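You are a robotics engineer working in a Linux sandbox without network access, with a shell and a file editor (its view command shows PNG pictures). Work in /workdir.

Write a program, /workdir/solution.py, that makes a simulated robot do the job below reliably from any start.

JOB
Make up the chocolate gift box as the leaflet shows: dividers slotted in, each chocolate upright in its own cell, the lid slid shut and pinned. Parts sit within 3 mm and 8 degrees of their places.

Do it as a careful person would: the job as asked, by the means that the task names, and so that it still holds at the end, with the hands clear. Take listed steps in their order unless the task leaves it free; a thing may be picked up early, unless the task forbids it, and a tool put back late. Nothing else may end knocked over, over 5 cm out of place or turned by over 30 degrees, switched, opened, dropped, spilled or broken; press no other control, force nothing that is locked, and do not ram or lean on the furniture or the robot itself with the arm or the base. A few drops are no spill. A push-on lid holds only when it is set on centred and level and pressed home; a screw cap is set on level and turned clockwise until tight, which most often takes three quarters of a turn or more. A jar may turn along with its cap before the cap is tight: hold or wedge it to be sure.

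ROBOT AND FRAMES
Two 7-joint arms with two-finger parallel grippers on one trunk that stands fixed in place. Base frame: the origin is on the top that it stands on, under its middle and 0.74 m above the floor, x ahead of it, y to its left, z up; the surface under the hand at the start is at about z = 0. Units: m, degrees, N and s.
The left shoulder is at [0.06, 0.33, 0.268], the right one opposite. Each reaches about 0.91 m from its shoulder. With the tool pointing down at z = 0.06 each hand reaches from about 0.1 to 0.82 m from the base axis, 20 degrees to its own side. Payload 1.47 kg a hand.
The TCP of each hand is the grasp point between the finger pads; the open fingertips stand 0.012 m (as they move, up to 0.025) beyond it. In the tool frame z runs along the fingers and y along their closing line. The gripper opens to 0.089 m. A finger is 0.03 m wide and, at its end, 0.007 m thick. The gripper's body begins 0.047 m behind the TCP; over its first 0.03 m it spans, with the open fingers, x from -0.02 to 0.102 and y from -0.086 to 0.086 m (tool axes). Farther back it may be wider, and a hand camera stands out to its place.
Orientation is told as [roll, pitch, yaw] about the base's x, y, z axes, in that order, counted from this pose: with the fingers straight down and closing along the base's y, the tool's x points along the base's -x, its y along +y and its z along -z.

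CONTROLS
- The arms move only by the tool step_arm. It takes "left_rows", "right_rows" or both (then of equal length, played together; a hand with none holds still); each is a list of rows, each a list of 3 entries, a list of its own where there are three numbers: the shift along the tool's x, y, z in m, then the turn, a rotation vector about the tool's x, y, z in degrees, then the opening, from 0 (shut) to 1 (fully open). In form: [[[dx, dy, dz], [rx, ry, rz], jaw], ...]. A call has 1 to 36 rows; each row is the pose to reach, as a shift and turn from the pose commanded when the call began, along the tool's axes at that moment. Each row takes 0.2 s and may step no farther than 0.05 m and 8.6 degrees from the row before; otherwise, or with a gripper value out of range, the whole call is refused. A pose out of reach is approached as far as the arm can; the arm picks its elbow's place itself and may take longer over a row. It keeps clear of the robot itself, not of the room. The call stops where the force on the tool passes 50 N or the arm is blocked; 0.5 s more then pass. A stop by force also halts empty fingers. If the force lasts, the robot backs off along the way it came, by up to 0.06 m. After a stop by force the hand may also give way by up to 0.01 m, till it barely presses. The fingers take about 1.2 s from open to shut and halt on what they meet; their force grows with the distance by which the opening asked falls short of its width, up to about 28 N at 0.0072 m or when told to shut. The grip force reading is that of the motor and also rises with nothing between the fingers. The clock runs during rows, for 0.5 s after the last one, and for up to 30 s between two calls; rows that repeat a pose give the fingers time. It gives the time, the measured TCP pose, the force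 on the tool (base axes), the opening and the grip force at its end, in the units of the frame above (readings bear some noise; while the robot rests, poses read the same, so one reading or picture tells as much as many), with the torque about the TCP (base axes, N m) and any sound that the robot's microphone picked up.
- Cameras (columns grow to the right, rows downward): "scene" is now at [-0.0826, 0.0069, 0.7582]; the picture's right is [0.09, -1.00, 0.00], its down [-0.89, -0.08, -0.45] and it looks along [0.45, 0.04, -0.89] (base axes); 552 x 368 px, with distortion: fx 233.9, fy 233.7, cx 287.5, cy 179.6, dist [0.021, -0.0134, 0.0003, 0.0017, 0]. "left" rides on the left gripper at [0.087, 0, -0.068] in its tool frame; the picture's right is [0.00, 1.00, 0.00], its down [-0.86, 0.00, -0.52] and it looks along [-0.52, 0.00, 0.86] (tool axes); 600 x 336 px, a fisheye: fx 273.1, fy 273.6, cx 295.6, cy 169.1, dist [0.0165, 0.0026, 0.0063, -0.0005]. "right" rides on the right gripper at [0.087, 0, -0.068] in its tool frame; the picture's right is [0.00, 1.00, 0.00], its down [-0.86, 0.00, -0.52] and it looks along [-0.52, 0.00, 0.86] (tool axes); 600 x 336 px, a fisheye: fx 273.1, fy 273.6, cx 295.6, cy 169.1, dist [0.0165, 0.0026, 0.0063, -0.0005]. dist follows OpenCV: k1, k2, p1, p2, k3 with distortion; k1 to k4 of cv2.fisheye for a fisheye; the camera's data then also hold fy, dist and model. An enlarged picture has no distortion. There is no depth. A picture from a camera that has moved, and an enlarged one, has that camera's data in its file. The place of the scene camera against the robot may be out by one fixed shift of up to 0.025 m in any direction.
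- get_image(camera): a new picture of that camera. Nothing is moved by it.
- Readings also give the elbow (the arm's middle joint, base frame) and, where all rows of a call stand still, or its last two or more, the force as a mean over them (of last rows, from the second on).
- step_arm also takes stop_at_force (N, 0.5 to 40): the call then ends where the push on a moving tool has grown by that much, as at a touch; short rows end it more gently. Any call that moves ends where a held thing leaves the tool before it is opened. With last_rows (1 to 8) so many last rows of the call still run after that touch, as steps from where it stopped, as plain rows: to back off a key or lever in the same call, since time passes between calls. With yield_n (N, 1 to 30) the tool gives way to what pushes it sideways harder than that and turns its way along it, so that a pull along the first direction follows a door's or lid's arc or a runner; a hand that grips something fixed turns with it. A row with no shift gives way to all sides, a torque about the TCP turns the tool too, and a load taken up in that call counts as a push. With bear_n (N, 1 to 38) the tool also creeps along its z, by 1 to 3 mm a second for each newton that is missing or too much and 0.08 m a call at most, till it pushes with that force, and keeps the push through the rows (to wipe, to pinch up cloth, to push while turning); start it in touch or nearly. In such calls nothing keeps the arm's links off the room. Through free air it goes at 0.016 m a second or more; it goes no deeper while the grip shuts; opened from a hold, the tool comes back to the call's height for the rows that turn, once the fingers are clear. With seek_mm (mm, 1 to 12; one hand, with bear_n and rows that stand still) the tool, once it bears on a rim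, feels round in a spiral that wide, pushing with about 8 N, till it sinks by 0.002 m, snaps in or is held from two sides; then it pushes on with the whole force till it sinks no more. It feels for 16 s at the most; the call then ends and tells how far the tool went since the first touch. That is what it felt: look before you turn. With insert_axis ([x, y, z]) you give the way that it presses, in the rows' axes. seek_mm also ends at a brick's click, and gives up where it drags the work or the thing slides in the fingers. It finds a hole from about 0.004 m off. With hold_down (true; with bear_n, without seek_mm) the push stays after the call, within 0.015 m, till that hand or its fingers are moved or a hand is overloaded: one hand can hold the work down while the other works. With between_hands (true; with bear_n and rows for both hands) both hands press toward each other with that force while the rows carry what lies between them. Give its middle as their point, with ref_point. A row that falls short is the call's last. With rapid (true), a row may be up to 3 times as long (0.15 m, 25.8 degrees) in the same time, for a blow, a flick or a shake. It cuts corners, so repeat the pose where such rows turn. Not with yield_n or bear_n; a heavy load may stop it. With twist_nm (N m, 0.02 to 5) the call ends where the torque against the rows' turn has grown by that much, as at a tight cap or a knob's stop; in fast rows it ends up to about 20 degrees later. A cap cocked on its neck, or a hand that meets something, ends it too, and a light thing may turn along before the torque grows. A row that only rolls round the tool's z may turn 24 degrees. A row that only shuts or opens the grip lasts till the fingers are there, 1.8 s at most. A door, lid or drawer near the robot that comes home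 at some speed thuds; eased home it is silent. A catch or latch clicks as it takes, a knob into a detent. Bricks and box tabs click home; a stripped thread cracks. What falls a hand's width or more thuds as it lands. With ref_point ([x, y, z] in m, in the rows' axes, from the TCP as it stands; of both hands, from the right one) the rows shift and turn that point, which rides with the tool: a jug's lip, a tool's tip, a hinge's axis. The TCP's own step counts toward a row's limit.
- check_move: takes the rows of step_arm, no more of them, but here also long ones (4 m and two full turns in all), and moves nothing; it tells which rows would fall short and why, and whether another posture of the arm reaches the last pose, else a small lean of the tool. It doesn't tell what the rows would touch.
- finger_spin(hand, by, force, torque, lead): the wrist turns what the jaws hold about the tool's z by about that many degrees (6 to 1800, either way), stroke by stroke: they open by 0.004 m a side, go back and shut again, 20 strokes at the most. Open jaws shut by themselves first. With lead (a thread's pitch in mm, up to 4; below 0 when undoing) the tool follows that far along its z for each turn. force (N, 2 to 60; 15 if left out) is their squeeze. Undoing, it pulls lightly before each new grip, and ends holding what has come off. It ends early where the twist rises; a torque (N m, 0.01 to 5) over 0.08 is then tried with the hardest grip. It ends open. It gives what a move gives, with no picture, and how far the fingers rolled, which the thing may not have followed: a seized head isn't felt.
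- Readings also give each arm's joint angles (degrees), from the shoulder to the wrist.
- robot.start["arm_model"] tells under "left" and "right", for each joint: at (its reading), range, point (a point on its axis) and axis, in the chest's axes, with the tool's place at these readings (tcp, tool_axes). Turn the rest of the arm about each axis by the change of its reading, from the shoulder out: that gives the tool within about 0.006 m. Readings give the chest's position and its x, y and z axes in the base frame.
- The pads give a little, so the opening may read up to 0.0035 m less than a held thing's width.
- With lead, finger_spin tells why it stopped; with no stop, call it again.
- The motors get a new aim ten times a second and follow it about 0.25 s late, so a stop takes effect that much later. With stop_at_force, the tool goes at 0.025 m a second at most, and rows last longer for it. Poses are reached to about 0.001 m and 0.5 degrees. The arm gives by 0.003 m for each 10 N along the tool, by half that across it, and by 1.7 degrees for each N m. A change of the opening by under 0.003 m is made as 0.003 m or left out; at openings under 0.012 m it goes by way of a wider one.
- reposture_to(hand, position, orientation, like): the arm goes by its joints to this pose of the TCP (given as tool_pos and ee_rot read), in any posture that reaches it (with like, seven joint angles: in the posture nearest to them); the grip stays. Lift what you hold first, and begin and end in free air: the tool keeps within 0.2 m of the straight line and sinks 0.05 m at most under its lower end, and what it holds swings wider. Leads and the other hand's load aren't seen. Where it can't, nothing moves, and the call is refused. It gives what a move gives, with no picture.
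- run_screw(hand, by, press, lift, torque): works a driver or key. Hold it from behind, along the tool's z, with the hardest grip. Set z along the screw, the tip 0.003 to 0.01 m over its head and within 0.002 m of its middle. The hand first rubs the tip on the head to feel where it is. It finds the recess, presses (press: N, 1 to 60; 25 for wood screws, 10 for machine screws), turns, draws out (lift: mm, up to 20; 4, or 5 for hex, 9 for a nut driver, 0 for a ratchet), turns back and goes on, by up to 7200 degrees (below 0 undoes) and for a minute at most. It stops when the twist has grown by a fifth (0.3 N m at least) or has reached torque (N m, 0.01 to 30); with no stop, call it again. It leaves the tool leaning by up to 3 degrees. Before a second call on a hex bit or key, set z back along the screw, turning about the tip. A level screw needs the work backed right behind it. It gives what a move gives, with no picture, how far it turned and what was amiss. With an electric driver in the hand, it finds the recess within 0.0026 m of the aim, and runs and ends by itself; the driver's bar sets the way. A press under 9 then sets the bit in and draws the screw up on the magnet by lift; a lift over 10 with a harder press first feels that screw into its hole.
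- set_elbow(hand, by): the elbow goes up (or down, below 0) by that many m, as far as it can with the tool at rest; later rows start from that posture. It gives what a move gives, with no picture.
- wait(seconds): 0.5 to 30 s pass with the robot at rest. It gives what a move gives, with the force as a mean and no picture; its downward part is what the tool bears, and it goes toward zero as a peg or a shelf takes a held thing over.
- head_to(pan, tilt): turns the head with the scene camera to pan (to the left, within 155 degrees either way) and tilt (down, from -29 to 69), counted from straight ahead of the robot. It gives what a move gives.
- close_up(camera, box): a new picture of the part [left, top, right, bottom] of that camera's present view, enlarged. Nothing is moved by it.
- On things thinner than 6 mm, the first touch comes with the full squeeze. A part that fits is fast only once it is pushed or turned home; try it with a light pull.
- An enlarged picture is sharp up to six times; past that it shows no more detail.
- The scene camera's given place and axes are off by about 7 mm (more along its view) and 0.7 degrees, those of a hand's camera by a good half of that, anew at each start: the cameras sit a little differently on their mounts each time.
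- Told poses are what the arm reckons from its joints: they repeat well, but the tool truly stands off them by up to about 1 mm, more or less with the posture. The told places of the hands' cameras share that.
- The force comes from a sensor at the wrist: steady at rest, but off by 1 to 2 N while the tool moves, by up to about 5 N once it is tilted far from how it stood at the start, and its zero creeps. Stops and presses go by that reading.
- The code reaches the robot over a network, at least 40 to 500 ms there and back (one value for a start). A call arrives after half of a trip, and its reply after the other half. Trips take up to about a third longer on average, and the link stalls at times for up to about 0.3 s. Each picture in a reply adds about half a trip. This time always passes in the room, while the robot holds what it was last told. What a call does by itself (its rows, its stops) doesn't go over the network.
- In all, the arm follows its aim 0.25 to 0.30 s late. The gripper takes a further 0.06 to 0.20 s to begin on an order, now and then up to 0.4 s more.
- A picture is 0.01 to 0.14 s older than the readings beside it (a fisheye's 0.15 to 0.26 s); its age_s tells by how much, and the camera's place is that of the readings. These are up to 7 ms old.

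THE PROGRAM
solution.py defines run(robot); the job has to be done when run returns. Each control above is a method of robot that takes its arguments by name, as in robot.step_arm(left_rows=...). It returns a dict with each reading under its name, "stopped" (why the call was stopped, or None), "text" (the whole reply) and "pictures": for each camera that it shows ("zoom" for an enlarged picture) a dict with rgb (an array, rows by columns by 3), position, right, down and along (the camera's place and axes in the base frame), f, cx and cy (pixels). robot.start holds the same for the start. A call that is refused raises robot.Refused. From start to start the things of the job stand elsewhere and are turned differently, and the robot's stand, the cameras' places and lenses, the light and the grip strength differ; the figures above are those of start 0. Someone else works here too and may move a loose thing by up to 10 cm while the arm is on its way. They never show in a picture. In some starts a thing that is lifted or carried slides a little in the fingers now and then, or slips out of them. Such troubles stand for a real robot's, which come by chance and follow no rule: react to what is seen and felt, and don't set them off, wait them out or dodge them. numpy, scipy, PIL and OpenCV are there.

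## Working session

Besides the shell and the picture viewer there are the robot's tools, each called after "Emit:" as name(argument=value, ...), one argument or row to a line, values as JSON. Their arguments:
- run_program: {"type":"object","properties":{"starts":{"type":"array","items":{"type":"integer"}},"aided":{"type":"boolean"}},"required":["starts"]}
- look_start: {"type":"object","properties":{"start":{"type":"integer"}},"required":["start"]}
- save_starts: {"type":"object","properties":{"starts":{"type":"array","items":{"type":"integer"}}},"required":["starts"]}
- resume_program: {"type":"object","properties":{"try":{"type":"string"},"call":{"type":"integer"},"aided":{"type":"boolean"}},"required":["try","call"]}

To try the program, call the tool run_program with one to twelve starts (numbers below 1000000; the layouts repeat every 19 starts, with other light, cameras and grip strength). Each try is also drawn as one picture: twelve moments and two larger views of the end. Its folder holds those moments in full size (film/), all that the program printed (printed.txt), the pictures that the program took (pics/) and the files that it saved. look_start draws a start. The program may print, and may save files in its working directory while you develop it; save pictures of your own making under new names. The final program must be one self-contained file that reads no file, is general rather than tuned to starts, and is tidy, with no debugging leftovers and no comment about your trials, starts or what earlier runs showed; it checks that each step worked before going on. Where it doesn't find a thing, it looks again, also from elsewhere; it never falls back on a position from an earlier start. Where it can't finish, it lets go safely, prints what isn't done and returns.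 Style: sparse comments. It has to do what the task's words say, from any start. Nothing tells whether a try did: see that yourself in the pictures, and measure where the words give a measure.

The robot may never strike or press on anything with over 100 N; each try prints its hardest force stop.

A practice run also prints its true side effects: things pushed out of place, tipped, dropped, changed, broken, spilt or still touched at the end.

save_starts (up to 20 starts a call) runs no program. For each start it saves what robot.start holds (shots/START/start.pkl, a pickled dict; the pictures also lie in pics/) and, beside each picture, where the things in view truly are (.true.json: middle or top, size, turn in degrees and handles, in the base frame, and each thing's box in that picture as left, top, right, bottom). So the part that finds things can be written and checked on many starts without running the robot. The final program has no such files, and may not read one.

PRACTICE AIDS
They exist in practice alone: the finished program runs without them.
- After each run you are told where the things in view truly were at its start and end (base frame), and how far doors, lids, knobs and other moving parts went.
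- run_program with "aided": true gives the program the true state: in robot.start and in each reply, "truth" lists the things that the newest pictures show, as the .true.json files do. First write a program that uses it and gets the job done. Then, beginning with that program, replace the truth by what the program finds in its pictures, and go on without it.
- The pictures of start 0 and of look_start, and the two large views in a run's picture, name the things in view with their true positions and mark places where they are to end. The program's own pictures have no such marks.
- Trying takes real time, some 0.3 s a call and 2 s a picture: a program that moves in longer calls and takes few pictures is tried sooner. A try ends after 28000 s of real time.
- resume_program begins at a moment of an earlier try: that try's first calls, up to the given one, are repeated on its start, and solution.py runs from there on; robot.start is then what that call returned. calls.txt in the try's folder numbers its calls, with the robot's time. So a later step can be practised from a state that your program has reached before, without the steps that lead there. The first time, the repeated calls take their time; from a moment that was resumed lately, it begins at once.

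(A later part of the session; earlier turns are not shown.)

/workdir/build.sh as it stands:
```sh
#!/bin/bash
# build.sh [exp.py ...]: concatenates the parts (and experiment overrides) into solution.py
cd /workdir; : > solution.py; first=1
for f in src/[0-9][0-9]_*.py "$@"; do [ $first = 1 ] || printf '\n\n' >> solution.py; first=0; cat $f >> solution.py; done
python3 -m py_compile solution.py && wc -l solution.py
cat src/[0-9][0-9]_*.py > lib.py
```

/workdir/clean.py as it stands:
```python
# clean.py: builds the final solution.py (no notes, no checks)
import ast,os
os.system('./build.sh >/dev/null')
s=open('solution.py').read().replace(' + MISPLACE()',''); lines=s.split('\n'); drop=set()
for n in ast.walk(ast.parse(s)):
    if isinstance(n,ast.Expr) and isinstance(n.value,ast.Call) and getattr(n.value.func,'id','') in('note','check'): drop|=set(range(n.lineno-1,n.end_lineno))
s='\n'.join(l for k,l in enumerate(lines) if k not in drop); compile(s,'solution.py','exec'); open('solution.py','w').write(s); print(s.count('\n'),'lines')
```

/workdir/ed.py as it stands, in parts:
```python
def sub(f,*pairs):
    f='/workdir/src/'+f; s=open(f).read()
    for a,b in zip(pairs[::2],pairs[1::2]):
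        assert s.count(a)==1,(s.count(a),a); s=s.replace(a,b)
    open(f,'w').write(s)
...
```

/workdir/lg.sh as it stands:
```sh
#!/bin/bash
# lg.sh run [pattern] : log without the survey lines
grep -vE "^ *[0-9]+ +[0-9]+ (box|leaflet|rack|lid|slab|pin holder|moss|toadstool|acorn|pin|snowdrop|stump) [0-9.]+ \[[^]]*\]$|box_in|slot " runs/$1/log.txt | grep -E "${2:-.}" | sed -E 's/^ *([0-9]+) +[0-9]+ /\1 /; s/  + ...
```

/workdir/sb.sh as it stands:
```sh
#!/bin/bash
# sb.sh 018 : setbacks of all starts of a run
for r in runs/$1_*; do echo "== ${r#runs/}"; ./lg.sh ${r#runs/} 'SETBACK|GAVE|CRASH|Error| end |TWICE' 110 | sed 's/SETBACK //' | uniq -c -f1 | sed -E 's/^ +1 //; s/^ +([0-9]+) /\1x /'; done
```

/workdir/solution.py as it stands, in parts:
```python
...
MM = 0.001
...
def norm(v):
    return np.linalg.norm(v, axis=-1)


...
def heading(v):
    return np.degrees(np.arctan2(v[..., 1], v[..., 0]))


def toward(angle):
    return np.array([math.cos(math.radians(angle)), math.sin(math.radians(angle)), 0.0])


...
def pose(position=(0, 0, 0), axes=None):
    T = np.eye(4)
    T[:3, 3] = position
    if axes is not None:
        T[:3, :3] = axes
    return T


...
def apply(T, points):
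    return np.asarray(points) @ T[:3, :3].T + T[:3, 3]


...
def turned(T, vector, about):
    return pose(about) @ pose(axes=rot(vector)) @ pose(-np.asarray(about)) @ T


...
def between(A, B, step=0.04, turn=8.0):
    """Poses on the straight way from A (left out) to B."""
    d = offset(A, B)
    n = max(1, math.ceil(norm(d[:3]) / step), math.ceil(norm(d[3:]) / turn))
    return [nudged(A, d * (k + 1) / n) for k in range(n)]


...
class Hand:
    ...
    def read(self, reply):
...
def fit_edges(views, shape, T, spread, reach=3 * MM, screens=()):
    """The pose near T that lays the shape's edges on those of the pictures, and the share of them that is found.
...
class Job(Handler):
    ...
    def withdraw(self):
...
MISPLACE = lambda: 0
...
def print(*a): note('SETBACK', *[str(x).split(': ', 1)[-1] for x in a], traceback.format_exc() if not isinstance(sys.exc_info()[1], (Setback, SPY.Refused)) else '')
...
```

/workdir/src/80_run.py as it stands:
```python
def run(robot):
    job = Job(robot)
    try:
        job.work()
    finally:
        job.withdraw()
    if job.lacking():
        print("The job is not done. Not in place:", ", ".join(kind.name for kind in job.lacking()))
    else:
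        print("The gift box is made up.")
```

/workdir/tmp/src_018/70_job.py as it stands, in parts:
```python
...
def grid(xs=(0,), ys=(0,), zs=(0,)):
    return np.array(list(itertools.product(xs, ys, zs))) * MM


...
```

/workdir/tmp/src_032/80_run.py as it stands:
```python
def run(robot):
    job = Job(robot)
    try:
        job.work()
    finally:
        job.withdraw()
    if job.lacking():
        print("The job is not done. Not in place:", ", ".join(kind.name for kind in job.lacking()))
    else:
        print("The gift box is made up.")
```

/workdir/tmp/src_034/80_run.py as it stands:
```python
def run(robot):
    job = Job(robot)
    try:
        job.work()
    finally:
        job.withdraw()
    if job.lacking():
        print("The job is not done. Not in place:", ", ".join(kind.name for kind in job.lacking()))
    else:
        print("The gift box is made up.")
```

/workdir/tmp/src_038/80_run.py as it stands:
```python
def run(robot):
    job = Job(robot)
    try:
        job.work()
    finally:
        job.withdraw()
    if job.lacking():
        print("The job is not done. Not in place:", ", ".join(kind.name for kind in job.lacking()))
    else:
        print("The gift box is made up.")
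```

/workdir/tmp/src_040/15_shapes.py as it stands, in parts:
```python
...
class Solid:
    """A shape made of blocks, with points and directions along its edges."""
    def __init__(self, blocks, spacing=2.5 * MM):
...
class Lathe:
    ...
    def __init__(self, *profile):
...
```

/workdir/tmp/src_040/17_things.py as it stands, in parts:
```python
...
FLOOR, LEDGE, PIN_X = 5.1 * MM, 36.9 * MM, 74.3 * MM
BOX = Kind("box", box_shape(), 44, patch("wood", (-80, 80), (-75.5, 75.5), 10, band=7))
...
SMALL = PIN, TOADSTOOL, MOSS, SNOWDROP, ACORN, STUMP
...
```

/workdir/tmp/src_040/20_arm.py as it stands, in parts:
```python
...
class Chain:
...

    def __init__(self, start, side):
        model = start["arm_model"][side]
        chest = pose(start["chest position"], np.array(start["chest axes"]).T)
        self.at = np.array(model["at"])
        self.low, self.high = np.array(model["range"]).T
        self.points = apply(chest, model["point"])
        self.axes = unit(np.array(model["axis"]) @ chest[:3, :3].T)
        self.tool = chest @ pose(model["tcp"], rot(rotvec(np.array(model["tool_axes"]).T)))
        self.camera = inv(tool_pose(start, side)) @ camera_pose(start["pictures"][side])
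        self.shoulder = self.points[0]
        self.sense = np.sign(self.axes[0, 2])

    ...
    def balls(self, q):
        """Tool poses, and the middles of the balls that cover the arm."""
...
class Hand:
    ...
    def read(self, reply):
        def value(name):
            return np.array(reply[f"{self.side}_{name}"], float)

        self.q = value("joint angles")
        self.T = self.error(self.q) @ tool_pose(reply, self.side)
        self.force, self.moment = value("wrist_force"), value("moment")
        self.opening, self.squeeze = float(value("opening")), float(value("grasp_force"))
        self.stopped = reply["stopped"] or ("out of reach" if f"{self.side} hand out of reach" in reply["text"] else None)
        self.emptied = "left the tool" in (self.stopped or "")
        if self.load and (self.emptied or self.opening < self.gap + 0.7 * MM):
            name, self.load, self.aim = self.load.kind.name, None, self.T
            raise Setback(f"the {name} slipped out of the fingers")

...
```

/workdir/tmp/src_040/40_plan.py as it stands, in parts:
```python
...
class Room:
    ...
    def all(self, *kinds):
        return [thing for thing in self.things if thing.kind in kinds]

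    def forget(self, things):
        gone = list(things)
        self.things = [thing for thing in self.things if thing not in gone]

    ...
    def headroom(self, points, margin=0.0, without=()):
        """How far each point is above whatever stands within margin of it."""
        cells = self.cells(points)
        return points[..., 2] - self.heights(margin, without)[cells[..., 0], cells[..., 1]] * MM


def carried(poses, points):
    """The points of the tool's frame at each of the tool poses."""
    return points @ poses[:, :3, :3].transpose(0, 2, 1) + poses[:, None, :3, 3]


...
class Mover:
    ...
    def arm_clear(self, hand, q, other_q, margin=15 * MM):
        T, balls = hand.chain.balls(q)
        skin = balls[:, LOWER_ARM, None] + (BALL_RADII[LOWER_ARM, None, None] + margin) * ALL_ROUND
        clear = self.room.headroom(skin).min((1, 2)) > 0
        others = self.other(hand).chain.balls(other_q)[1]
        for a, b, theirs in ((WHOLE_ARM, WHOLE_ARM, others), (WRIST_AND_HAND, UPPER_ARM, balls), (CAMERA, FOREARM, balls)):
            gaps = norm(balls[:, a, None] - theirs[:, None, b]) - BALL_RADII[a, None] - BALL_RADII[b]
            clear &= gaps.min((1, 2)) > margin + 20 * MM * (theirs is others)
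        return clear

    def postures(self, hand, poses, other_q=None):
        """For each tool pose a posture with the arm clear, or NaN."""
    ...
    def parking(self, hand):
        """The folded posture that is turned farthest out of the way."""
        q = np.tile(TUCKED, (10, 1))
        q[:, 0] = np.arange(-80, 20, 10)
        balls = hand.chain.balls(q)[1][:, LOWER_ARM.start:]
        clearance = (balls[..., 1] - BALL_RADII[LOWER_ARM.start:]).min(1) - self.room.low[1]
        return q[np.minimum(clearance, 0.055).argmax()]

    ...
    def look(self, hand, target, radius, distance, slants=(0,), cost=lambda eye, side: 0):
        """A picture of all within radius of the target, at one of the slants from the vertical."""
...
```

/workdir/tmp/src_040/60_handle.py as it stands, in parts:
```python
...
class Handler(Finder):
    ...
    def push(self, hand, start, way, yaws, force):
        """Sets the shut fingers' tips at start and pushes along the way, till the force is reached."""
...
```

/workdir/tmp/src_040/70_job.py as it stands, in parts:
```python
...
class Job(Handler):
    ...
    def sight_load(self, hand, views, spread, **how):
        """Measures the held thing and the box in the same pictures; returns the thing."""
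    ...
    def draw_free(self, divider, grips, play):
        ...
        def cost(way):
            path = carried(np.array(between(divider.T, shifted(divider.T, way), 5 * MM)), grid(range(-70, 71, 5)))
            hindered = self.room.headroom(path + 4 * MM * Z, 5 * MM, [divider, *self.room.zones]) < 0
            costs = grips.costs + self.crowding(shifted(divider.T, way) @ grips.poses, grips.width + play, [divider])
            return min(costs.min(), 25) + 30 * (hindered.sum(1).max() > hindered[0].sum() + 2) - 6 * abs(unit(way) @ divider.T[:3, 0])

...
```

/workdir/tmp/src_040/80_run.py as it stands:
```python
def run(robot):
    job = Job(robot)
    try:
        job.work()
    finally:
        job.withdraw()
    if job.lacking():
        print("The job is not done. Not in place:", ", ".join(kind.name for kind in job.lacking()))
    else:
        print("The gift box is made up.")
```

```bash
cd /workdir; ./sb.sh 040; python3 tmp/g.py 040; cat tmp/g.py; ls runs/040_start240 | grep -v "^v[0-9]"
```

```text
== 040_start240
424 the toadstool slipped out of the fingers. 
1271 end done 15
== 040_start241
516 the snowdrop is not where it should be. 
895 the stump is not where it should be. 
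1371 end done 15
== 040_start242
1282 end done 15
== 040_start243
684 the acorn is not where it should be. 
1272 end done 15
== 040_start244
1014 the toadstool is not where it should be. 
1468 end done 15
== 040_start245
622 the acorn is not where it should be. 
813 the fingers missed the stump. 
904 the stump is not where it should be. 
1418 end done 15
== 040_start246
1378 end done 15
== 040_start247
1046 end done 15
== 040_start248
1431 end done 15
== 040_start249
1518 end done 15
== 040_start250
437 the fingers missed the toadstool. 
1518 end done 15
== 040_start251
1656 end done 15
108 [1.03 1.56 2.2  2.24 2.39]
true-check rms [0.58 0.58] [-0.    0.09] check [0.76 1.12 1.38 1.57 1.77]
2.4 040_start250 snowdrop [-47.   0.] [1.92 1.43] [1.02 1.27]
2.2 040_start250 acorn [0. 0.] [ 1.07 -1.96] [ 0.39 -1.23]
2.2 040_start251 stump [ 47. -44.] [-1.88  1.18] [-0.02  0.38]
2.2 040_start245 stump [ 47. -44.] [-2.21  0.02] [-0.51  0.09]
2.2 040_start249 stump [ 47. -44.] [-1.89  1.04] [-0.96  0.02]
2.0 040_start241 toadstool [-47.  44.] [ 2. -0.] [ 1.08 -0.85]
2.0 040_start241 toadstool [  0. -44.] [0. 2.] [-0.45  1.26]
1.7 040_start244 stump [ 47. -44.] [ 0.68 -1.56] [0.16 1.02]
1.7 040_start245 toadstool [  0. -44.] [-1.08  1.29] [-0.3   1.13]
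1.7 040_start240 moss [-47. -44.] [0.49 1.6 ] [0.79 0.88]
1.6 040_start244 stump [ 0. 44.] [ 1.25 -1.01] [ 0.26 -1.25]
1.5 040_start250 moss [-47. -44.] [1.49 0.39] [0.76 0.58]
from off import *
import re
rows=[]
for pat in sys.argv[1:]:
  for r in sorted(glob.glob(f'runs/{pat}_*')):
    log=open(r+'/log.txt').read()
    if 'end done' not in log: continue
    tr={}
    for f in sorted(glob.glob(r+'/v*.pkl'))[-1:]: tr=pickle.load(open(f,'rb'))['truth']
    box=[t for t in tr if 'box' in t['name']][0]; B=flat_pose(*box['centre'][:2],box['yaw'])
    checks={}
    for part in log.split('STEP ')[1:]:
        c=re.findall(r'CHECK [a-z ]+\[([^\]]*)\]',part)
        if c: checks[part.split('\n')[0]]=np.array(c[-1].split(),float)
    for (kind,place),c in zip(STEPS,checks.values()):
        if kind in HOLDS:
            P=[apply(inv(B),t['centre'])-place[:3,3] for t in tr if kind.name+' choc' in t['name']]
            e=min(P,key=norm,default=np.ones(3))[:2]*1e3
            if norm(e)<20: rows.append((norm(e),r[5:],kind.name,place[:2,3]*1e3,e,c[:2]))
E=np.array([r[0] for r in rows]); print(len(E),np.percentile(E,(50,90,97,99,100)))
D=np.array([r[4]-r[5] for r in rows]); print('true-check rms',np.sqrt((D**2).mean(0)),D.mean(0),'check',np.percentile([norm(r[5]) for r in rows],(50,75,90,97,100)))
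for r in sorted(rows,key=lambda r:-r[0])[:12]: print('%.1f'%r[0],*r[1:])
calls.txt
film
film.png
log.txt
pics
printed.txt
solution.py
```

View /workdir/runs/040_start250/film.png

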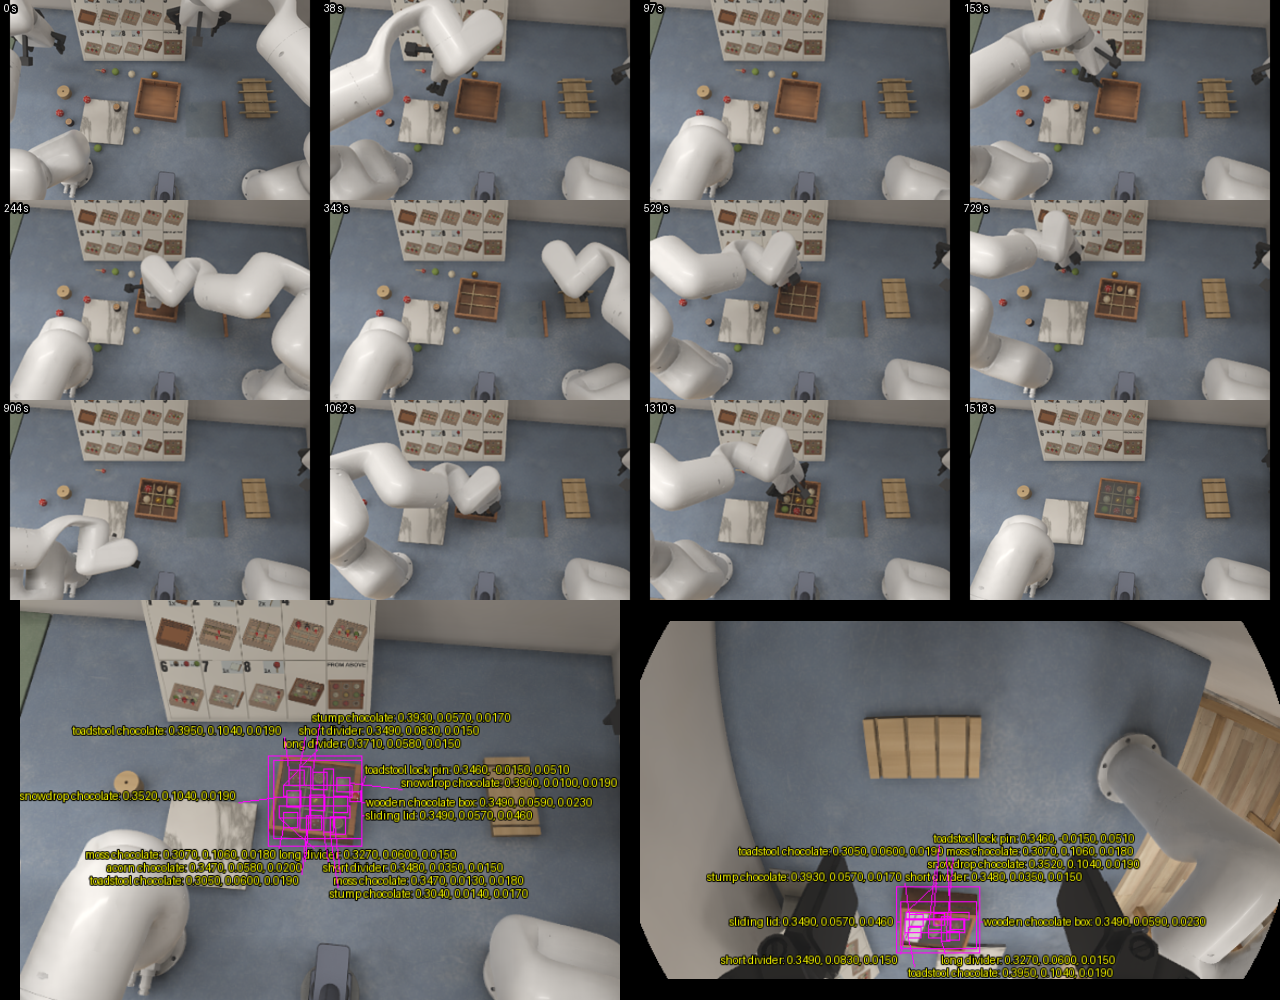

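```bash
cd /workdir && python3 clean.py && cat > tmp/lint.py <<'EOF'
import ast,re,collections
s=open('/workdir/solution.py').read(); t=ast.parse(s)
words=collections.Counter(re.findall(r'[A-Za-z_]\w*',s))
for n in ast.walk(t):
    if isinstance(n,(ast.FunctionDef,ast.ClassDef)) and words[n.name]<2: print('unused def',n.name)
    if isinstance(n,ast.FunctionDef):
        st={x.id for x in ast.walk(n) if isinstance(x,ast.Name) and isinstance(x.ctx,ast.Store)}|{a.arg for a in n.args.args}
        ld={x.id for x in ast.walk(n) if isinstance(x,ast.Name) and isinstance(x.ctx,ast.Load)}
        if st-ld-{'_','self'}: print('unused local',n.name,st-ld-{'_','self'})
ld={x.id for x in ast.walk(t) if isinstance(x,ast.Name) and isinstance(x.ctx,ast.Load)}
for n in t.body:
    if isinstance(n,ast.Assign):
        for x in ast.walk(n):
            if isinstance(x,ast.Name) and isinstance(x.ctx,ast.Store) and x.id not in ld: print('unused global',x.id)
    if isinstance(n,(ast.Import,ast.ImportFrom)):
        for a in n.names:
            if (a.asname or a.name) not in ld: print('unused import',a.name)
sa={x.attr for x in ast.walk(t) if isinstance(x,ast.Attribute) and isinstance(x.ctx,ast.Store)}
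la={x.attr for x in ast.walk(t) if isinstance(x,ast.Attribute) and isinstance(x.ctx,ast.Load)}
print('unused attrs',sa-la)
import builtins
defined={x.id for x in ast.walk(t) if isinstance(x,ast.Name) and isinstance(x.ctx,ast.Store)}|{n.name for n in ast.walk(t) if isinstance(n,(ast.FunctionDef,ast.ClassDef,ast.ExceptHandler))}|{a.arg for a in ast.walk(t) if isinstance(a,ast.arg)}|{a.asname or a.name for a in ast.walk(t) if isinstance(a,ast.alias)}|set(dir(builtins))
print('undefined',ld-defined)
print('longest',max(map(len,s.split('\n'))), sum(len(l)>130 for l in s.split('\n')))
EOF
python3 tmp/lint.py; grep -n "#" solution.py | grep -v "# ----" | cut -c1-170; sed -n 1,40p solution.py
```

```text
2286 lines
unused local arm_clear {'T'}
unused local seat_divider {'place'}
unused local slide_lid {'kind'}
unused local set_pin {'kind'}
unused local cost {'side'}
unused attrs {'moment', 'yaw', 'force', 'squeeze'}
undefined set()
longest 149 24
286:# Hue, saturation and lightness, once the table has been made its usual blue.
328:# A chocolate's origin is this far above its foot, the pin's is in its head.
340:# The box's x points to the side where the lid goes in, its y to the back row.
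371:# How far above its foot the fingertips hold a chocolate.
375:# The leaflet's steps: each part, and its place in the box's frame.
385:# Balls that cover an arm, from the shoulder to the camera.
491:        # How far the camera and the joints truly stand from their told places.
494:        # What the hand holds, in the tool's frame, and the tool's pose when it took it.
990:    # Notches show poorly on one that stands; in doubt it is taken to be the right way up.
1032:            # Walls to the right of the table and behind it; what has not been seen may be tall.
1070:        # Tool poses at which the fingers met something on their way down.
1175:            # An arm that finds no way out goes back the way it came.
1348:        # The fingers hide the middle in both of the inner pictures.
1539:        # What lay against something tall is drawn away from it.
1709:# The fingertips stay above the dividers, at this height.
1771:        # The last two come of pictures that show too little to work with.
1863:    # Dividers
1889:        # The fingers will set a slight roll right; and the survey may have taken bits of it for small things.
1973:    # Chocolates
2009:        # It is aimed a hair toward the box's middle, where it is easier to get at.
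2036:    # Lid and pin
2045:        # One that has been dropped may lean on something.
2091:        # Loose between the fingers, the lid finds its own height.
2139:    # Things that have fallen into the box
2199:    # The steps
2263:        # Before the lid goes on, all is looked over once more: the dividers, then the chocolates from the corners inward.
"""Makes up the chocolate gift box: dividers, nine chocolates, sliding lid and lock pin.

Lengths are in metres and angles in degrees; a pose is a 4 x 4 matrix.
"""
import contextlib
import functools
import itertools
import math

import cv2
import numpy as np
from scipy import ndimage
from scipy.optimize import least_squares
from scipy.spatial.transform import Rotation

MM = 0.001
X, Y, Z = np.eye(3)


class Setback(Exception):
    """A step did not work; it may be tried again."""


class NoWay(Setback):
    """A hand cannot get to where it is wanted."""


# ---------------------------------------------------------------- geometry

def unit(v):
    v = np.asarray(v, float)
    return v / np.maximum(np.linalg.norm(v, axis=-1, keepdims=True), 1e-12)


def norm(v):
    return np.linalg.norm(v, axis=-1)


def wrap(angle, period=360):
    return (angle + period / 2) % period - period / 2
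```

```bash
cd /workdir && cat > tmp/e.py <<'EOF'
import sys; sys.path.insert(0,'/workdir')
from ed import *
sub('40_plan.py','        T, balls = hand.chain.balls(q)\n','        balls = hand.chain.balls(q)[1]\n')
EOF
python3 tmp/e.py; grep -n "balls(" src/[0-9]*.py; grep -n "def balls" -A14 src/20_arm.py
python3 - <<'EOF'
s=open('/workdir/clean.py').read()
if 'wrist_force' not in s:
    s=s.replace(".replace(' + MISPLACE()','');",""".replace(' + MISPLACE()','').replace('        self.force, self.moment = value("wrist_force"), value("moment")\\n','').replace('self.opening, self.squeeze = float(value("opening")), float(value("grasp_force"))','self.opening = float(value("opening"))').replace('self.yaw, self.lean, self.aside','_, self.lean, self.aside');""")
    open('/workdir/clean.py','w').write(s)
EOF
python3 clean.py; python3 tmp/lint.py
cat > tmp/lint2.py <<'EOF'
import ast
s=open('/workdir/solution.py').read(); t=ast.parse(s)
calls=[n for n in ast.walk(t) if isinstance(n,ast.Call)]
def nm(c): return getattr(c.func,'id',getattr(c.func,'attr',''))
for cl in [t]+[n for n in t.body if isinstance(n,ast.ClassDef)]:
  for n in cl.body:
    if isinstance(n,ast.FunctionDef):
        args=[a.arg for a in n.args.args if a.arg!='self']; name=cl.name if n.name=='__init__' else n.name
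        for a in args[len(args)-len(n.args.defaults):]+[a.arg for a in n.args.kwonlyargs]:
            if not any(nm(c)==name and ((a in args and len(c.args)>args.index(a)) or any(k.arg==a for k in c.keywords) or any(isinstance(x,ast.Starred) for x in c.args)) for c in calls): print('never passed',name,a)
EOF
python3 tmp/lint2.py; awk 'length>130{print FILENAME": "$0}' src/[0-9]*.py | grep -v "note("
```

```text
src/20_arm.py:82:    def balls(self, q):
src/40_plan.py:100:        balls = hand.chain.balls(q)[1]
src/40_plan.py:103:        others = self.other(hand).chain.balls(other_q)[1]
src/40_plan.py:126:        balls = hand.chain.balls(q)[1][:, LOWER_ARM.start:]
82:    def balls(self, q):
83-        """Tool poses, and the middles of the balls that cover the arm."""
84-        T, points, axes = self.forward(q)
85-        shoulder, elbow, wrist = points[:, 1], points[:, 3], points[:, 4]
86-        _, side, up, out, fore, cuff, _ = self.sense * axes.swapaxes(0, 1)
87-        upper = [shoulder, shoulder + 0.06 * side, shoulder + 0.06 * side + 0.1 * up, shoulder + 0.19 * up]
88-        lower = [elbow, elbow - 0.1 * out, elbow - 0.1 * out + 0.07 * fore, wrist - 0.18 * fore,
89-                 wrist - 0.08 * fore - 0.05 * cuff, wrist - 0.05 * cuff, wrist]
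90-        hand = [T[:, :3, 3] - back * T[:, :3, 2] for back in (0.275, 0.245, 0.2, 0.155, 0.11, 0.06, 0.005)]
91-        return T, np.stack([*upper, *lower, *hand, T[:, :3, 3] + T[:, :3, :3] @ self.camera[:3, 3]], 1)
92-
93-    def looking_at(self, target, distance, side, slant):
94-        """The tool pose at which the camera sees the target from a heading, at a slant from the vertical."""
95-        camera = pose(axes=tool_axes(side + 180, angle_between(self.camera[:3, 2], Z) - slant)) @ self.camera
96-        camera[:3, 3] = target - distance * camera[:3, 2]
2285 lines
unused local seat_divider {'place'}
unused local slide_lid {'kind'}
unused local set_pin {'kind'}
unused local cost {'side'}
unused attrs set()
undefined set()
longest 149 24
never passed between turn
never passed outline_near radius
never passed rest seconds
never passed inspect slants
src/15_shapes.py:         rims = [self.rings[k] for k, sign in ((0, -1), (-1, 1)) if self.r[k] > 8 * MM and sign * unit(eye - self.z[k] * Z)[2] > 0.2]
src/15_shapes.py:         super().__init__([block((-half, half), (-1.5, 1.5), (0, -up * top))] + [block(xs, (-1.5, 1.5), (0, up * top)) for xs in spans])
src/17_things.py: LEAFLET = Kind("leaflet", Solid([block((0.62 * z, 195), (-212 - z / 25, 212 + z / 25), (z, z + 10)) for z in range(0, 270, 10)], 1.0), 0,
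src/37_boards.py:             scores = sum(stray_scores(view, cv2.GaussianBlur(sign, (0, 0), scale), kind.shape, poses) for view, sign in zip(views, signs))
src/40_plan.py:         stops = [stop for stop in (*back, *out, (out[-1] + into[0]) / 2, *into) if all(norm(stop - other) > 2 for other in refused)]
src/40_plan.py:             efforts = costs[batch] + 50 * rises + (abs(postures - hand.q) * (1, 1, 1, 1, 1, 1, 0.5)).max(1) / 90 + abs(postures[:, 2]) / 60
src/60_handle.py:     """Tool poses in a thing's frame that have a point of it between the fingers: aside from their middle, at a depth from their tips."""
src/60_handle.py:         poses = np.concatenate([Grips(top, 0, (yaw, yaw + 180)).poses @ pose(by) for by in grid(range(-10, 11, 2), range(-8, 9, 2))])
src/60_handle.py:             return sum(np.sum(self.room.headroom(points, radius, [thing]) < 0) / radius ** 2 for radius in (0.012, 0.02, 0.03, 0.045))
src/70_job.py:         things = sorted(self.room.all(kind), key=lambda t: sum(self.room.headroom(t.middle[None], r, [t])[0] < 0 for r in (0.02, 0.03, 0.04)))
src/70_job.py:             return room.headroom(carried(np.array(between(box.T, T, 0.01)), BOX.shape.points) + 5 * MM * Z, 3 * MM, [box]).min() > 0
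src/70_job.py:         moves = sorted(itertools.product(range(-100, 101, 5), range(-100, 101, 5), range(-12, 13, 4)), key=lambda m: norm(np.multiply(m, (1, 1, 4))))
src/70_job.py:             return self.look(hand, T[:3, 3], radius, distance, (30, 20), lambda _, side: abs(wrap(side - heading(T[:3, 0]) - turn)) / 15)
src/70_job.py:         room.forget(thing for thing in room.all(*SMALL) if norm((apply(T, grid(range(-65, 66, 5))) - thing.middle)[:, :2]).min() < 15 * MM)
src/70_job.py:             return min(costs.min(), 25) + 30 * (hindered.sum(1).max() > hindered[0].sum() + 2) - 6 * abs(unit(way) @ divider.T[:3, 0])
src/70_job.py:             held = self.sight_load(hand, [view], PINCHED, reach=MM, shifts=grid((0, -1, 1), zs=(0, -2, -4)) if end_in_view else grid())
src/70_job.py:                 hand.move(*[turned(shifted(here, (0.7 + 0.15 * k) * MM * toward(a) - MM * Z), 0.3 * math.sin(a / 35) * Z, here[:3, 3])
src/70_job.py:             heights = np.r_[np.arange(left, min(left - 4 * MM, 0.029), -MM), np.arange(min(left - 4 * MM, 0.029), -4 * MM, -1.5 * MM)]
src/70_job.py:         clearances += [kind.shape.distance(finger_ends(inv(place) @ poses, gap)).min(1) for kind, place in self.done.values() if kind in HOLDS]
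src/70_job.py:         lid.T, _ = best_of(fit_edges(views, LID.shape, lid.T @ turned(np.eye(4), pitch * Y, (PIN_X, 0, 0.015)), (3 * MM, 3 * MM, 3 * MM, 1, 3, 2))
src/70_job.py:         grips.costs = abs(grips.lean) / 3 - grips.depth + np.where(15 * np.sin(np.radians(abs(grips.lean))) + grips.depth < 0.1, 0, np.inf)
src/70_job.py:         self.push(hand, apply(lid.T, (0.091, 0, 0.012)), -(out + 6 * MM) * lid.T[:3, 0], heading(lid.T[:3, 1]) + np.array([0, 180]), 8)
src/70_job.py:         nudge = {LONG: self.seat_divider, SHORT: self.seat_divider, LID: self.push_lid, PIN: self.press_pin}.get(kind, self.centre_chocolate)
src/70_job.py:         put_in = {LONG: self.slot_divider, SHORT: self.slot_divider, LID: self.slide_lid, PIN: self.set_pin}.get(kind, self.pack_chocolate)
```

```bash
cd /workdir && cat > tmp/e.py <<'EOF'
import sys,os,ast; sys.path.insert(0,'/workdir')
from ed import *
sub('20_arm.py','"""Tool poses, and the middles of the balls that cover the arm."""','"""The middles of the balls that cover the arm."""',
    'return T, np.stack([*upper','return np.stack([*upper')
sub('40_plan.py','hand.chain.balls(q)[1]\n','hand.chain.balls(q)\n','balls(other_q)[1]','balls(other_q)','balls(q)[1][:,','balls(q)[:,')
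sub('60_handle.py','''"""Tool poses in a thing's frame that have a point of it between the fingers: aside from their middle, at a depth from their tips."""''',
 '''"""Tool poses in a thing's frame with a point of it between the fingers: aside from their middle, at a depth from the tips."""''')
os.system('python3 clean.py'); before=ast.dump(ast.parse(open('solution.py').read()))
def brk(f,left,right,anchor):
    """break between left and right, aligning with the end of anchor"""
    p='/workdir/src/'+f; L=open(p).read().split('\n'); k=[i for i,l in enumerate(L) if left+' '+right in l]; assert len(k)==1,(left,k)
    l=L[k[0]]; i=l.index(left+' '+right)+len(left); L[k[0]]=l[:i]+'\n'+' '*(l.index(anchor)+len(anchor))+l[i+1:]; open(p,'w').write('\n'.join(L))
brk('15_shapes.py','((0, -1), (-1, 1))','if self.r','rims = [')
brk('15_shapes.py','(0, -up * top))]','+ [block','super().__init__(')
brk('17_things.py','(z, z + 10))','for z in','Solid([')
brk('37_boards.py','kind.shape, poses)','for view, sign','scores = sum(')
brk('40_plan.py','/ 2, *into)','if all(norm','stops = [')
brk('60_handle.py','.poses @ pose(by)','for by in grid(range(-10','np.concatenate([')
brk('60_handle.py','/ radius ** 2','for radius','return sum(')
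brk('70_job.py','sorted(self.room.all(kind),','key=lambda t','sorted(')
brk('70_job.py','range(-12, 13, 4)),','key=lambda m','sorted(')
brk('70_job.py','radius, distance, (30, 20),','lambda _, side','self.look(')
brk('70_job.py','for thing in room.all(*SMALL)','if norm((apply(T','room.forget(')
brk('70_job.py','PINCHED, reach=MM,','shifts=grid((0, -1, 1)','self.sight_load(')
brk('70_job.py','toward(a) - MM * Z),','0.3 * math.sin','[turned(')
brk('70_job.py','0.029), -MM),','np.arange(min','np.r_[')
brk('70_job.py','@ poses, gap)).min(1)','for kind, place','clearances += [')
brk('70_job.py','(PIN_X, 0, 0.015)),','(3 * MM, 3 * MM','fit_edges(')
brk('70_job.py','* lid.T[:3, 0],','heading(lid.T[:3, 1])','self.push(')
brk('70_job.py','SHORT: self.seat_divider,','LID: self.push_lid','nudge = {')
brk('70_job.py','SHORT: self.slot_divider,','LID: self.slide_lid','put_in = {')
os.system('python3 clean.py'); print('same tree:',before==ast.dump(ast.parse(open('solution.py').read())))
sub('40_plan.py','''            efforts = costs[batch] + 50 * rises + (abs(postures - hand.q) * (1, 1, 1, 1, 1, 1, 0.5)).max(1) / 90 + abs(postures[:, 2]) / 60
''','''            swings = (abs(postures - hand.q) * (1, 1, 1, 1, 1, 1, 0.5)).max(1)
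            efforts = costs[batch] + 50 * rises + swings / 90 + abs(postures[:, 2]) / 60
''')
sub('70_job.py','''            return room.headroom(carried(np.array(between(box.T, T, 0.01)), BOX.shape.points) + 5 * MM * Z, 3 * MM, [box]).min() > 0
''','''            path = carried(np.array(between(box.T, T, 0.01)), BOX.shape.points)
            return room.headroom(path + 5 * MM * Z, 3 * MM, [box]).min() > 0
''','''            hindered = self.room.headroom(path + 4 * MM * Z, 5 * MM, [divider, *self.room.zones]) < 0
''','''            touches = np.sum(self.room.headroom(path + 4 * MM * Z, 5 * MM, [divider, *self.room.zones]) < 0, 1)
''','(hindered.sum(1).max() > hindered[0].sum() + 2)','(touches.max() > touches[0] + 2)',
'''        grips.costs = abs(grips.lean) / 3 - grips.depth + np.where(15 * np.sin(np.radians(abs(grips.lean))) + grips.depth < 0.1, 0, np.inf)
''','''        corner_depth = grips.depth + 15 * np.sin(np.radians(abs(grips.lean)))
        grips.costs = np.where(corner_depth < 0.1, abs(grips.lean) / 3 - grips.depth, np.inf)
''')
EOF
python3 tmp/e.py && python3 clean.py && python3 tmp/lint.py && grep -nE "truth|open\(|note\(|check\(|pickle|MISPLACE" solution.py; sed -n '/^# -.* round/,/^# -.* moving about/p' solution.py | head -5; cat src/35_round.py src/37_boards.py
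```

```text
2285 lines
2304 lines
same tree: True
2307 lines
unused local seat_divider {'place'}
unused local slide_lid {'kind'}
unused local set_pin {'kind'}
unused local cost {'side'}
unused attrs set()
undefined set()
longest 130 0
# ---------------------------------------------------------------- round things in pictures

def spiral(count):
    """Directions spread evenly over the sphere."""
    z = np.linspace(1, -1, count)
# ---------------------------------------------------------------- round things in pictures

def spiral(count):
    """Directions spread evenly over the sphere."""
    z = np.linspace(1, -1, count)
    return np.array([math.sqrt(1 - h * h) * toward(137.508 * k) + h * Z for k, h in enumerate(z)])


DIRECTIONS = spiral(2500)
ROUND = (3 * MM, 3 * MM, 3 * MM, 8, 8, 0.01)


def level(T):
    """The same pose of a round thing, with its y axis level."""
    return pose(T[:3, 3], rot(heading(T[:3, 2]) * Z) @ rot(angle_between(T[:3, 2], Z) * Y))


def outline(view, colours, middle, radius):
    """Lines of sight along the outline of the thing that is seen in the direction of middle."""
    tones = np.nan_to_num(view.tones[::2, ::2])
    pixels = np.stack(np.meshgrid(*[np.arange(0, n, 2) for n in view.size]), -1)
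    away = norm(np.cross(view.rays(pixels), middle - view.eye)) / radius
    alike, solid = coloured(tones, colours), ~coloured(tones, "table")
    labels = np.uint8(np.select([alike & (away < 0.6), alike & (away < 1.3) | solid & (away < 0.8), away < 1.8],
                                [cv2.GC_FGD, cv2.GC_PR_FGD, cv2.GC_PR_BGD], cv2.GC_BGD))
    if np.sum(labels == cv2.GC_FGD) < 30:
        return None
    image = np.uint8(np.clip(128 + np.dstack([120 * np.tanh(2.5 * tones[..., :2]), 50 * tones[..., 2]]), 0, 255))
    cv2.grabCut(image, labels, None, np.zeros((1, 65)), np.zeros((1, 65)), 4, cv2.GC_INIT_WITH_MASK)
    mask = cv2.morphologyEx(labels & 1, cv2.MORPH_OPEN, cv2.getStructuringElement(cv2.MORPH_ELLIPSE, (7, 7)))
    contours = cv2.findContours(mask, cv2.RETR_EXTERNAL, cv2.CHAIN_APPROX_NONE)[0]
    return view.rays(2.0 * max(contours, key=len)[:, 0]) if contours else None


def tangent_planes(view, rays, distance, screens):
    """Outward normals of the planes of sight that graze an outline where nothing stands in front of it."""
    sight = unit(rays.mean(0))
    around = rot(np.arange(0, 360, 5)[:, None] * sight) @ unit(np.cross(sight, view.T[:3, 0]))
    reach = rays / (rays @ sight)[:, None] @ around.T
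    beside = view.eye + distance * rays[reach.argmax(0)] + 1.2 * MM * around
    return unit(around - reach.max(0)[:, None] * sight)[view.sees(beside, screens)]


def fit_tangents(shape, normals, eyes, axes):
    """For each direction of a round shape's axis: its foot's place between the planes, and the share that it touches."""
    wanted = (normals * eyes).sum(1) - shape.extent(axes @ normals.T)
    weight = np.ones_like(wanted)
    for tolerance in np.geomspace(3 * MM, 0.35 * MM, 8):
        weighted = weight[:, None] * normals.T
        feet = np.linalg.solve(weighted @ normals + 1e-9 * np.eye(3), weighted @ wanted[..., None])[..., 0]
        weight = 1 / (1 + ((feet @ normals.T - wanted) / tolerance) ** 2)
    return feet, weight.mean(1)


def pin_guesses(views, middles):
    """For each direction of the pin's axis: its head's place, and how much the pictures show a shaft there."""
    across = [np.eye(3) - np.outer(*[unit(middle - view.eye)] * 2) for view, middle in zip(views, middles)]
    head = np.linalg.solve(sum(across), sum(a @ view.eye for a, view in zip(across, views)))
    shaft = head - DIRECTIONS[:, None] * np.linspace(0.015, 0.036, 8)[:, None]
    scores = 0
    for view in views:
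        slope = cv2.morphologyEx(view.image, cv2.MORPH_GRADIENT, np.ones((9, 9))).max(2)
        side = 2.35 * MM * unit(np.cross(DIRECTIONS, head - view.eye))[:, None]
        edged = sum(np.minimum(sample(slope, view.project(shaft + sign * side)), 0.25) for sign in (-1, 1))
        scores += ((0.3 + edged) * coloured(sample(view.tones, view.project(shaft)), "tan wood cream")).mean(1)
    return np.tile(head, (len(DIRECTIONS), 1)), scores / len(views) / 2


def outline_near(view, kind, near, radius=0.035):
    T, score = Mosaic([view], near[2], near - radius, near + radius, MM).best_match(kind.patches)
    rays = outline(view, kind.colours, T[:3, 3] + near[2] * Z, kind.shape.radius) if score > 0.2 else None
    if rays is None:
        raise Setback(f"the {kind.name} is not where it was")
    return rays


def fit_round(views, outlines, kind, near, screens):
    """The pose of a chocolate or the pin, the share of its edges that is found, and its lead over other poses."""
    if kind is PIN:
        places, scores = pin_guesses(views, [view.eye + rays.mean(0) for view, rays in zip(views, outlines)])
    else:
        normals = [tangent_planes(view, rays, norm(near - view.eye), screens) for view, rays in zip(views, outlines)]
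        eyes = np.repeat([view.eye for view in views], [len(n) for n in normals], 0)
        places, scores = fit_tangents(kind.shape, np.concatenate(normals), eyes, DIRECTIONS)
    picks = [0]
    for _ in range(5):
        picks.append(np.where((DIRECTIONS @ DIRECTIONS[picks].T).max(1) < (0.997 if kind is PIN else 0.95), scores, 0).argmax())
    fits = []
    for k in picks:
        T, share = fit_edges(views, kind.shape, pose(places[k], upright_along(DIRECTIONS[k])), ROUND, 2 * MM, screens)
        fits.append((share + scores[(DIRECTIONS @ T[:3, 2]) > 0.995].max(), share, T))
    best, share, T = max(fits, key=lambda fit: fit[0])
    return T, share, best - max([score for score, _, other in fits if angle_between(other[:3, 2], T[:3, 2]) > 20], default=0)


def strange_grain(view, known):
    """The picture's grain without the edges of the known things."""
    grain = view.grain()
    for thing in known:
        points, directions = thing.shape.edges(apply(inv(thing.T), view.eye))
        dashes = apply(thing.T, points[:, None] + directions[:, None] * [[-2 * MM], [2 * MM]])
        dashes = dashes[view.sees(dashes.mean(1), screens_of(other for other in known if other is not thing))]
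        cv2.polylines(grain, np.int32(view.project(dashes).round()), False, (0, 0), 4)
    return grain


def find_among(views, kind, known, places):
    """The pose of a round thing near one of the places, among the known things, or None."""
    random = np.random.default_rng(0)
    outlines = [np.array(kind.shape.edges(0.22 * rot(tilt * Y) @ Z)) for tilt in range(2, 184, 4)]
    outlines = np.array([edges[:, np.linspace(0, edges.shape[1] - 1, 48).astype(int)] for edges in outlines])
    signs = [np.float32(np.dstack([strange_grain(view, known), coloured(view.tones, kind.colours)])) for view in views]

    def scores(view, signs, places, axes):
        sight = unit(view.eye - places)
        across = unit(np.cross(axes, sight))
        tilts = np.degrees(np.arccos(np.clip((sight * axes).sum(1), -1, 1)))
        points, directions = outlines[np.int32(tilts / 4)].swapaxes(0, 1) @ np.stack([np.cross(across, axes), across, axes], 1)
        pixels, ahead, inside = (view.project(places[:, None] + p) for p in (points, points + MM * directions, 0.7 * points))
        return (with_grain(sample(signs, pixels), ahead - pixels) + 0.1 * sample(signs, inside)[..., 2]).mean(1)

    x = np.stack([random.choice(places, 30000), random.choice(DIRECTIONS, 30000)], 1)
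    for scale in np.geomspace(4, 0.7, 10):
        x = x[np.all([thing.shape.distance(apply(inv(thing.T), x[:, 0])) > 0.6 * kind.shape.radius for thing in known], 0)]
        x[:, 1] = unit(x[:, 1])
        total = sum(scores(view, cv2.GaussianBlur(sign, (0, 0), scale), *x.swapaxes(0, 1)) for view, sign in zip(views, signs))
        best = x[np.argsort(-total)[:150]]
        x = np.repeat(best, 30, 0) + random.normal(0, scale, (4500, 2, 3)) * [[MM], [0.3]] * random.random((4500, 1, 1)) ** 2
    T, share = fit_edges(views, kind.shape, pose(best[0, 0], upright_along(best[0, 1])), ROUND, 2 * MM, screens_of(known))
    note("among", round(total.max() / len(views), 2), round(share, 2))
    return T if total.max() / len(views) + share > 0.93 else None
# ---------------------------------------------------------------- dividers in pictures

SLOTS = [pose((0, y * MM, 18.8 * MM)) for y in (-63, 63, -21, 21)]


def divider_in(view, slot):
    """The divider that stands in a slot of the rack, told by the ends and notches along its top, or None."""
    run, shifts = np.arange(-0.1, 0.1, 0.25 * MM), np.arange(-0.018, 0.018, 0.25 * MM)
    top = apply(slot, run[:, None] * X + grid(ys=(-0.6, 0, 0.6), zs=(9.8,))[:, None])
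    slope = norm(np.gradient(sample(view.image, view.project(top)).mean(0), axis=0))
    for kind in DIVIDERS:
        marks = [(kind.shape.half - 0.3 * MM, 5, 1)] + [(notch, 25, 2) for notch in kind.shape.notches_on_top]
        scores = np.min([weight * np.interp(shifts + sign * at, run, ndimage.maximum_filter1d(slope, window))
                         for at, window, weight in marks for sign in (-1, 1)], 0)
        if scores.max() > 0.04:
            return Thing(kind, flat_pose(*apply(slot, shifts[scores.argmax()] * X)[:2], heading(slot[:3, 0]), SLOTS[0][2, 3]))
    return None


def slide_of(view, divider):
    """How far a held divider has slid along its length, by where its colour ends in the picture."""
    eye = apply(inv(divider.T), view.eye)
    outward, half = np.sign(eye[0]) * X, divider.shape.half
    run = np.arange(-0.03, 0.015, 0.25 * MM)[:, None]
    line = (half + run) * outward + grid(ys=(-0.6, 0, 0.6), zs=[8.85 * np.sign(half - abs(eye[0]))])[:, None]
    tints = raw_tones(sample(view.image, view.project(apply(divider.T, line))).mean(0))[:, :2]
    likeness = np.clip(0.13 - norm(tints - np.median(tints[:70], 0)), -0.02, 0.02)
    return run[np.cumsum(likeness).argmax()] * outward


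def stray_signs(view, known):
    """For each pixel: whether it shows a divider's wood (1), a known thing (0) or neither (-1), and its grain."""
    tan = coloured(view.tones, "tan")
    told = view.covered(known, 1.5 * MM) | np.isnan(view.tones[..., 0])
    grain = view.grain() * ~view.covered([thing for thing in known if thing.kind in DIVIDERS], MM)[..., None]
    signs = np.float32(np.dstack([np.where(told, 0, 2.0 * tan - 1), grain]))
    signs[[0, -1]] = signs[:, [0, -1]] = 0
    return signs


def stray_poses(x):
    """Poses from places and from roll, pitch and yaw."""
    poses = np.tile(np.eye(4), (len(x), 1, 1))
    poses[:, :3, 3], poses[:, :3, :3] = x[:, :3], Rotation.from_euler("xyz", x[:, 3:], degrees=True).as_matrix()
    return poses


def stray_scores(view, signs, shape, poses):
    run = np.linspace(-0.97, 0.97, 18) * shape.half / MM
    face, rims = carried(poses, grid(run, zs=(-6, 0, 6))), view.project(carried(poses, grid(run, (-1.5, 1.5), (-9.85, 9.85))))
    sight = abs(unit(view.eye - poses[:, None, :3, 3]) @ poses[:, :3, :3])[:, 0]
    edged = with_grain(sample(signs, rims)[..., 1:].mean(1), rims[:, -1] - rims[:, 3])
    return sample(signs, view.project(face))[..., 0].mean(1) * (sight @ (0, 1, 0.15)) + 0.7 * edged


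def find_stray(views, kind, known):
    """The pose of a divider that the pictures show apart from the known things, and the share of its edges that is found."""
    random = np.random.default_rng(0)
    signs, seeds = [stray_signs(view, known) for view in views], []
    for view, sign in zip(views, signs):
        rays = view.rays(np.argwhere(cv2.erode(sign[..., 0], None) > 0)[:, ::-1])
        seeds += list(view.eye + rays * (random.uniform(0, 0.035, (len(rays), 1)) - view.eye[2]) / rays[:, 2:])
    if len(seeds) < 50:
        raise Setback(f"the {kind.name} is nowhere to be seen")
    fits = []
    for roll in (0, 90):
        x = np.c_[random.choice(seeds, 12000), random.normal((roll, 0, 0), (0, 3, 999), (12000, 3))]
        x[:, :3] += stray_poses(x)[:, :3, 0] * random.uniform(-0.07, 0.07, (len(x), 1))
        for scale in np.geomspace(4, 0.5, 12):
            poses = stray_poses(x)
            scores = sum(stray_scores(view, cv2.GaussianBlur(sign, (0, 0), scale), kind.shape, poses)
                         for view, sign in zip(views, signs))
            scores += 50 * np.minimum(carried(poses, kind.shape.hulls[0])[..., 2].min(1), 0)
            best = x[np.argsort(-scores)[:60]]
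            x = np.repeat(best, 40, 0) + random.normal(0, scale, (2400, 6)) * (MM, MM, MM, 3, 1, 0.8) * random.random((2400, 1))
        fits += [fit_edges(views, kind.shape, stray_poses(best)[0] @ pose(axes=rot(flip * X)), (3 * MM, 2 * MM, 2 * MM, 5, 2, 2),
                           2 * MM, screens_of(known)) for flip in (0, 180)]
    note("stray", [round(f[1], 2) for f in fits])
    # Notches show poorly on one that stands; in doubt it is taken to be the right way up.
    return max(fits, key=lambda fit: fit[1] - 0.1 * (fit[0][2, 2] < -0.9))


def roll_of(T):
    return math.degrees(math.atan2(T[2, 1], T[2, 2]))
```

```bash
cd /workdir && cat > tmp/e.py <<'EOF'
import sys; sys.path.insert(0,'/workdir')
from ed import *
sub('80_run.py','''    finally:
        job.withdraw()
''','''    except Exception as error:
        print(f"Stopped by an error: {error!r}.")
    job.withdraw()
''')
EOF
python3 tmp/e.py && python3 clean.py && tail -13 solution.py && rm -rf tmp/src_041 && cp -r src tmp/src_041 && cp solution.py tmp/final_041.py; ls runs | sed 's/.*start//' | sort -n | uniq | tail -3
```

```text
2308 lines


def run(robot):
    job = Job(robot)
    try:
        job.work()
    except Exception as error:
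        print(f"Stopped by an error: {error!r}.")
    job.withdraw()
    if job.lacking():
        print("The job is not done. Not in place:", ", ".join(kind.name for kind in job.lacking()))
    else:
        print("The gift box is made up.")
249
250
251
```

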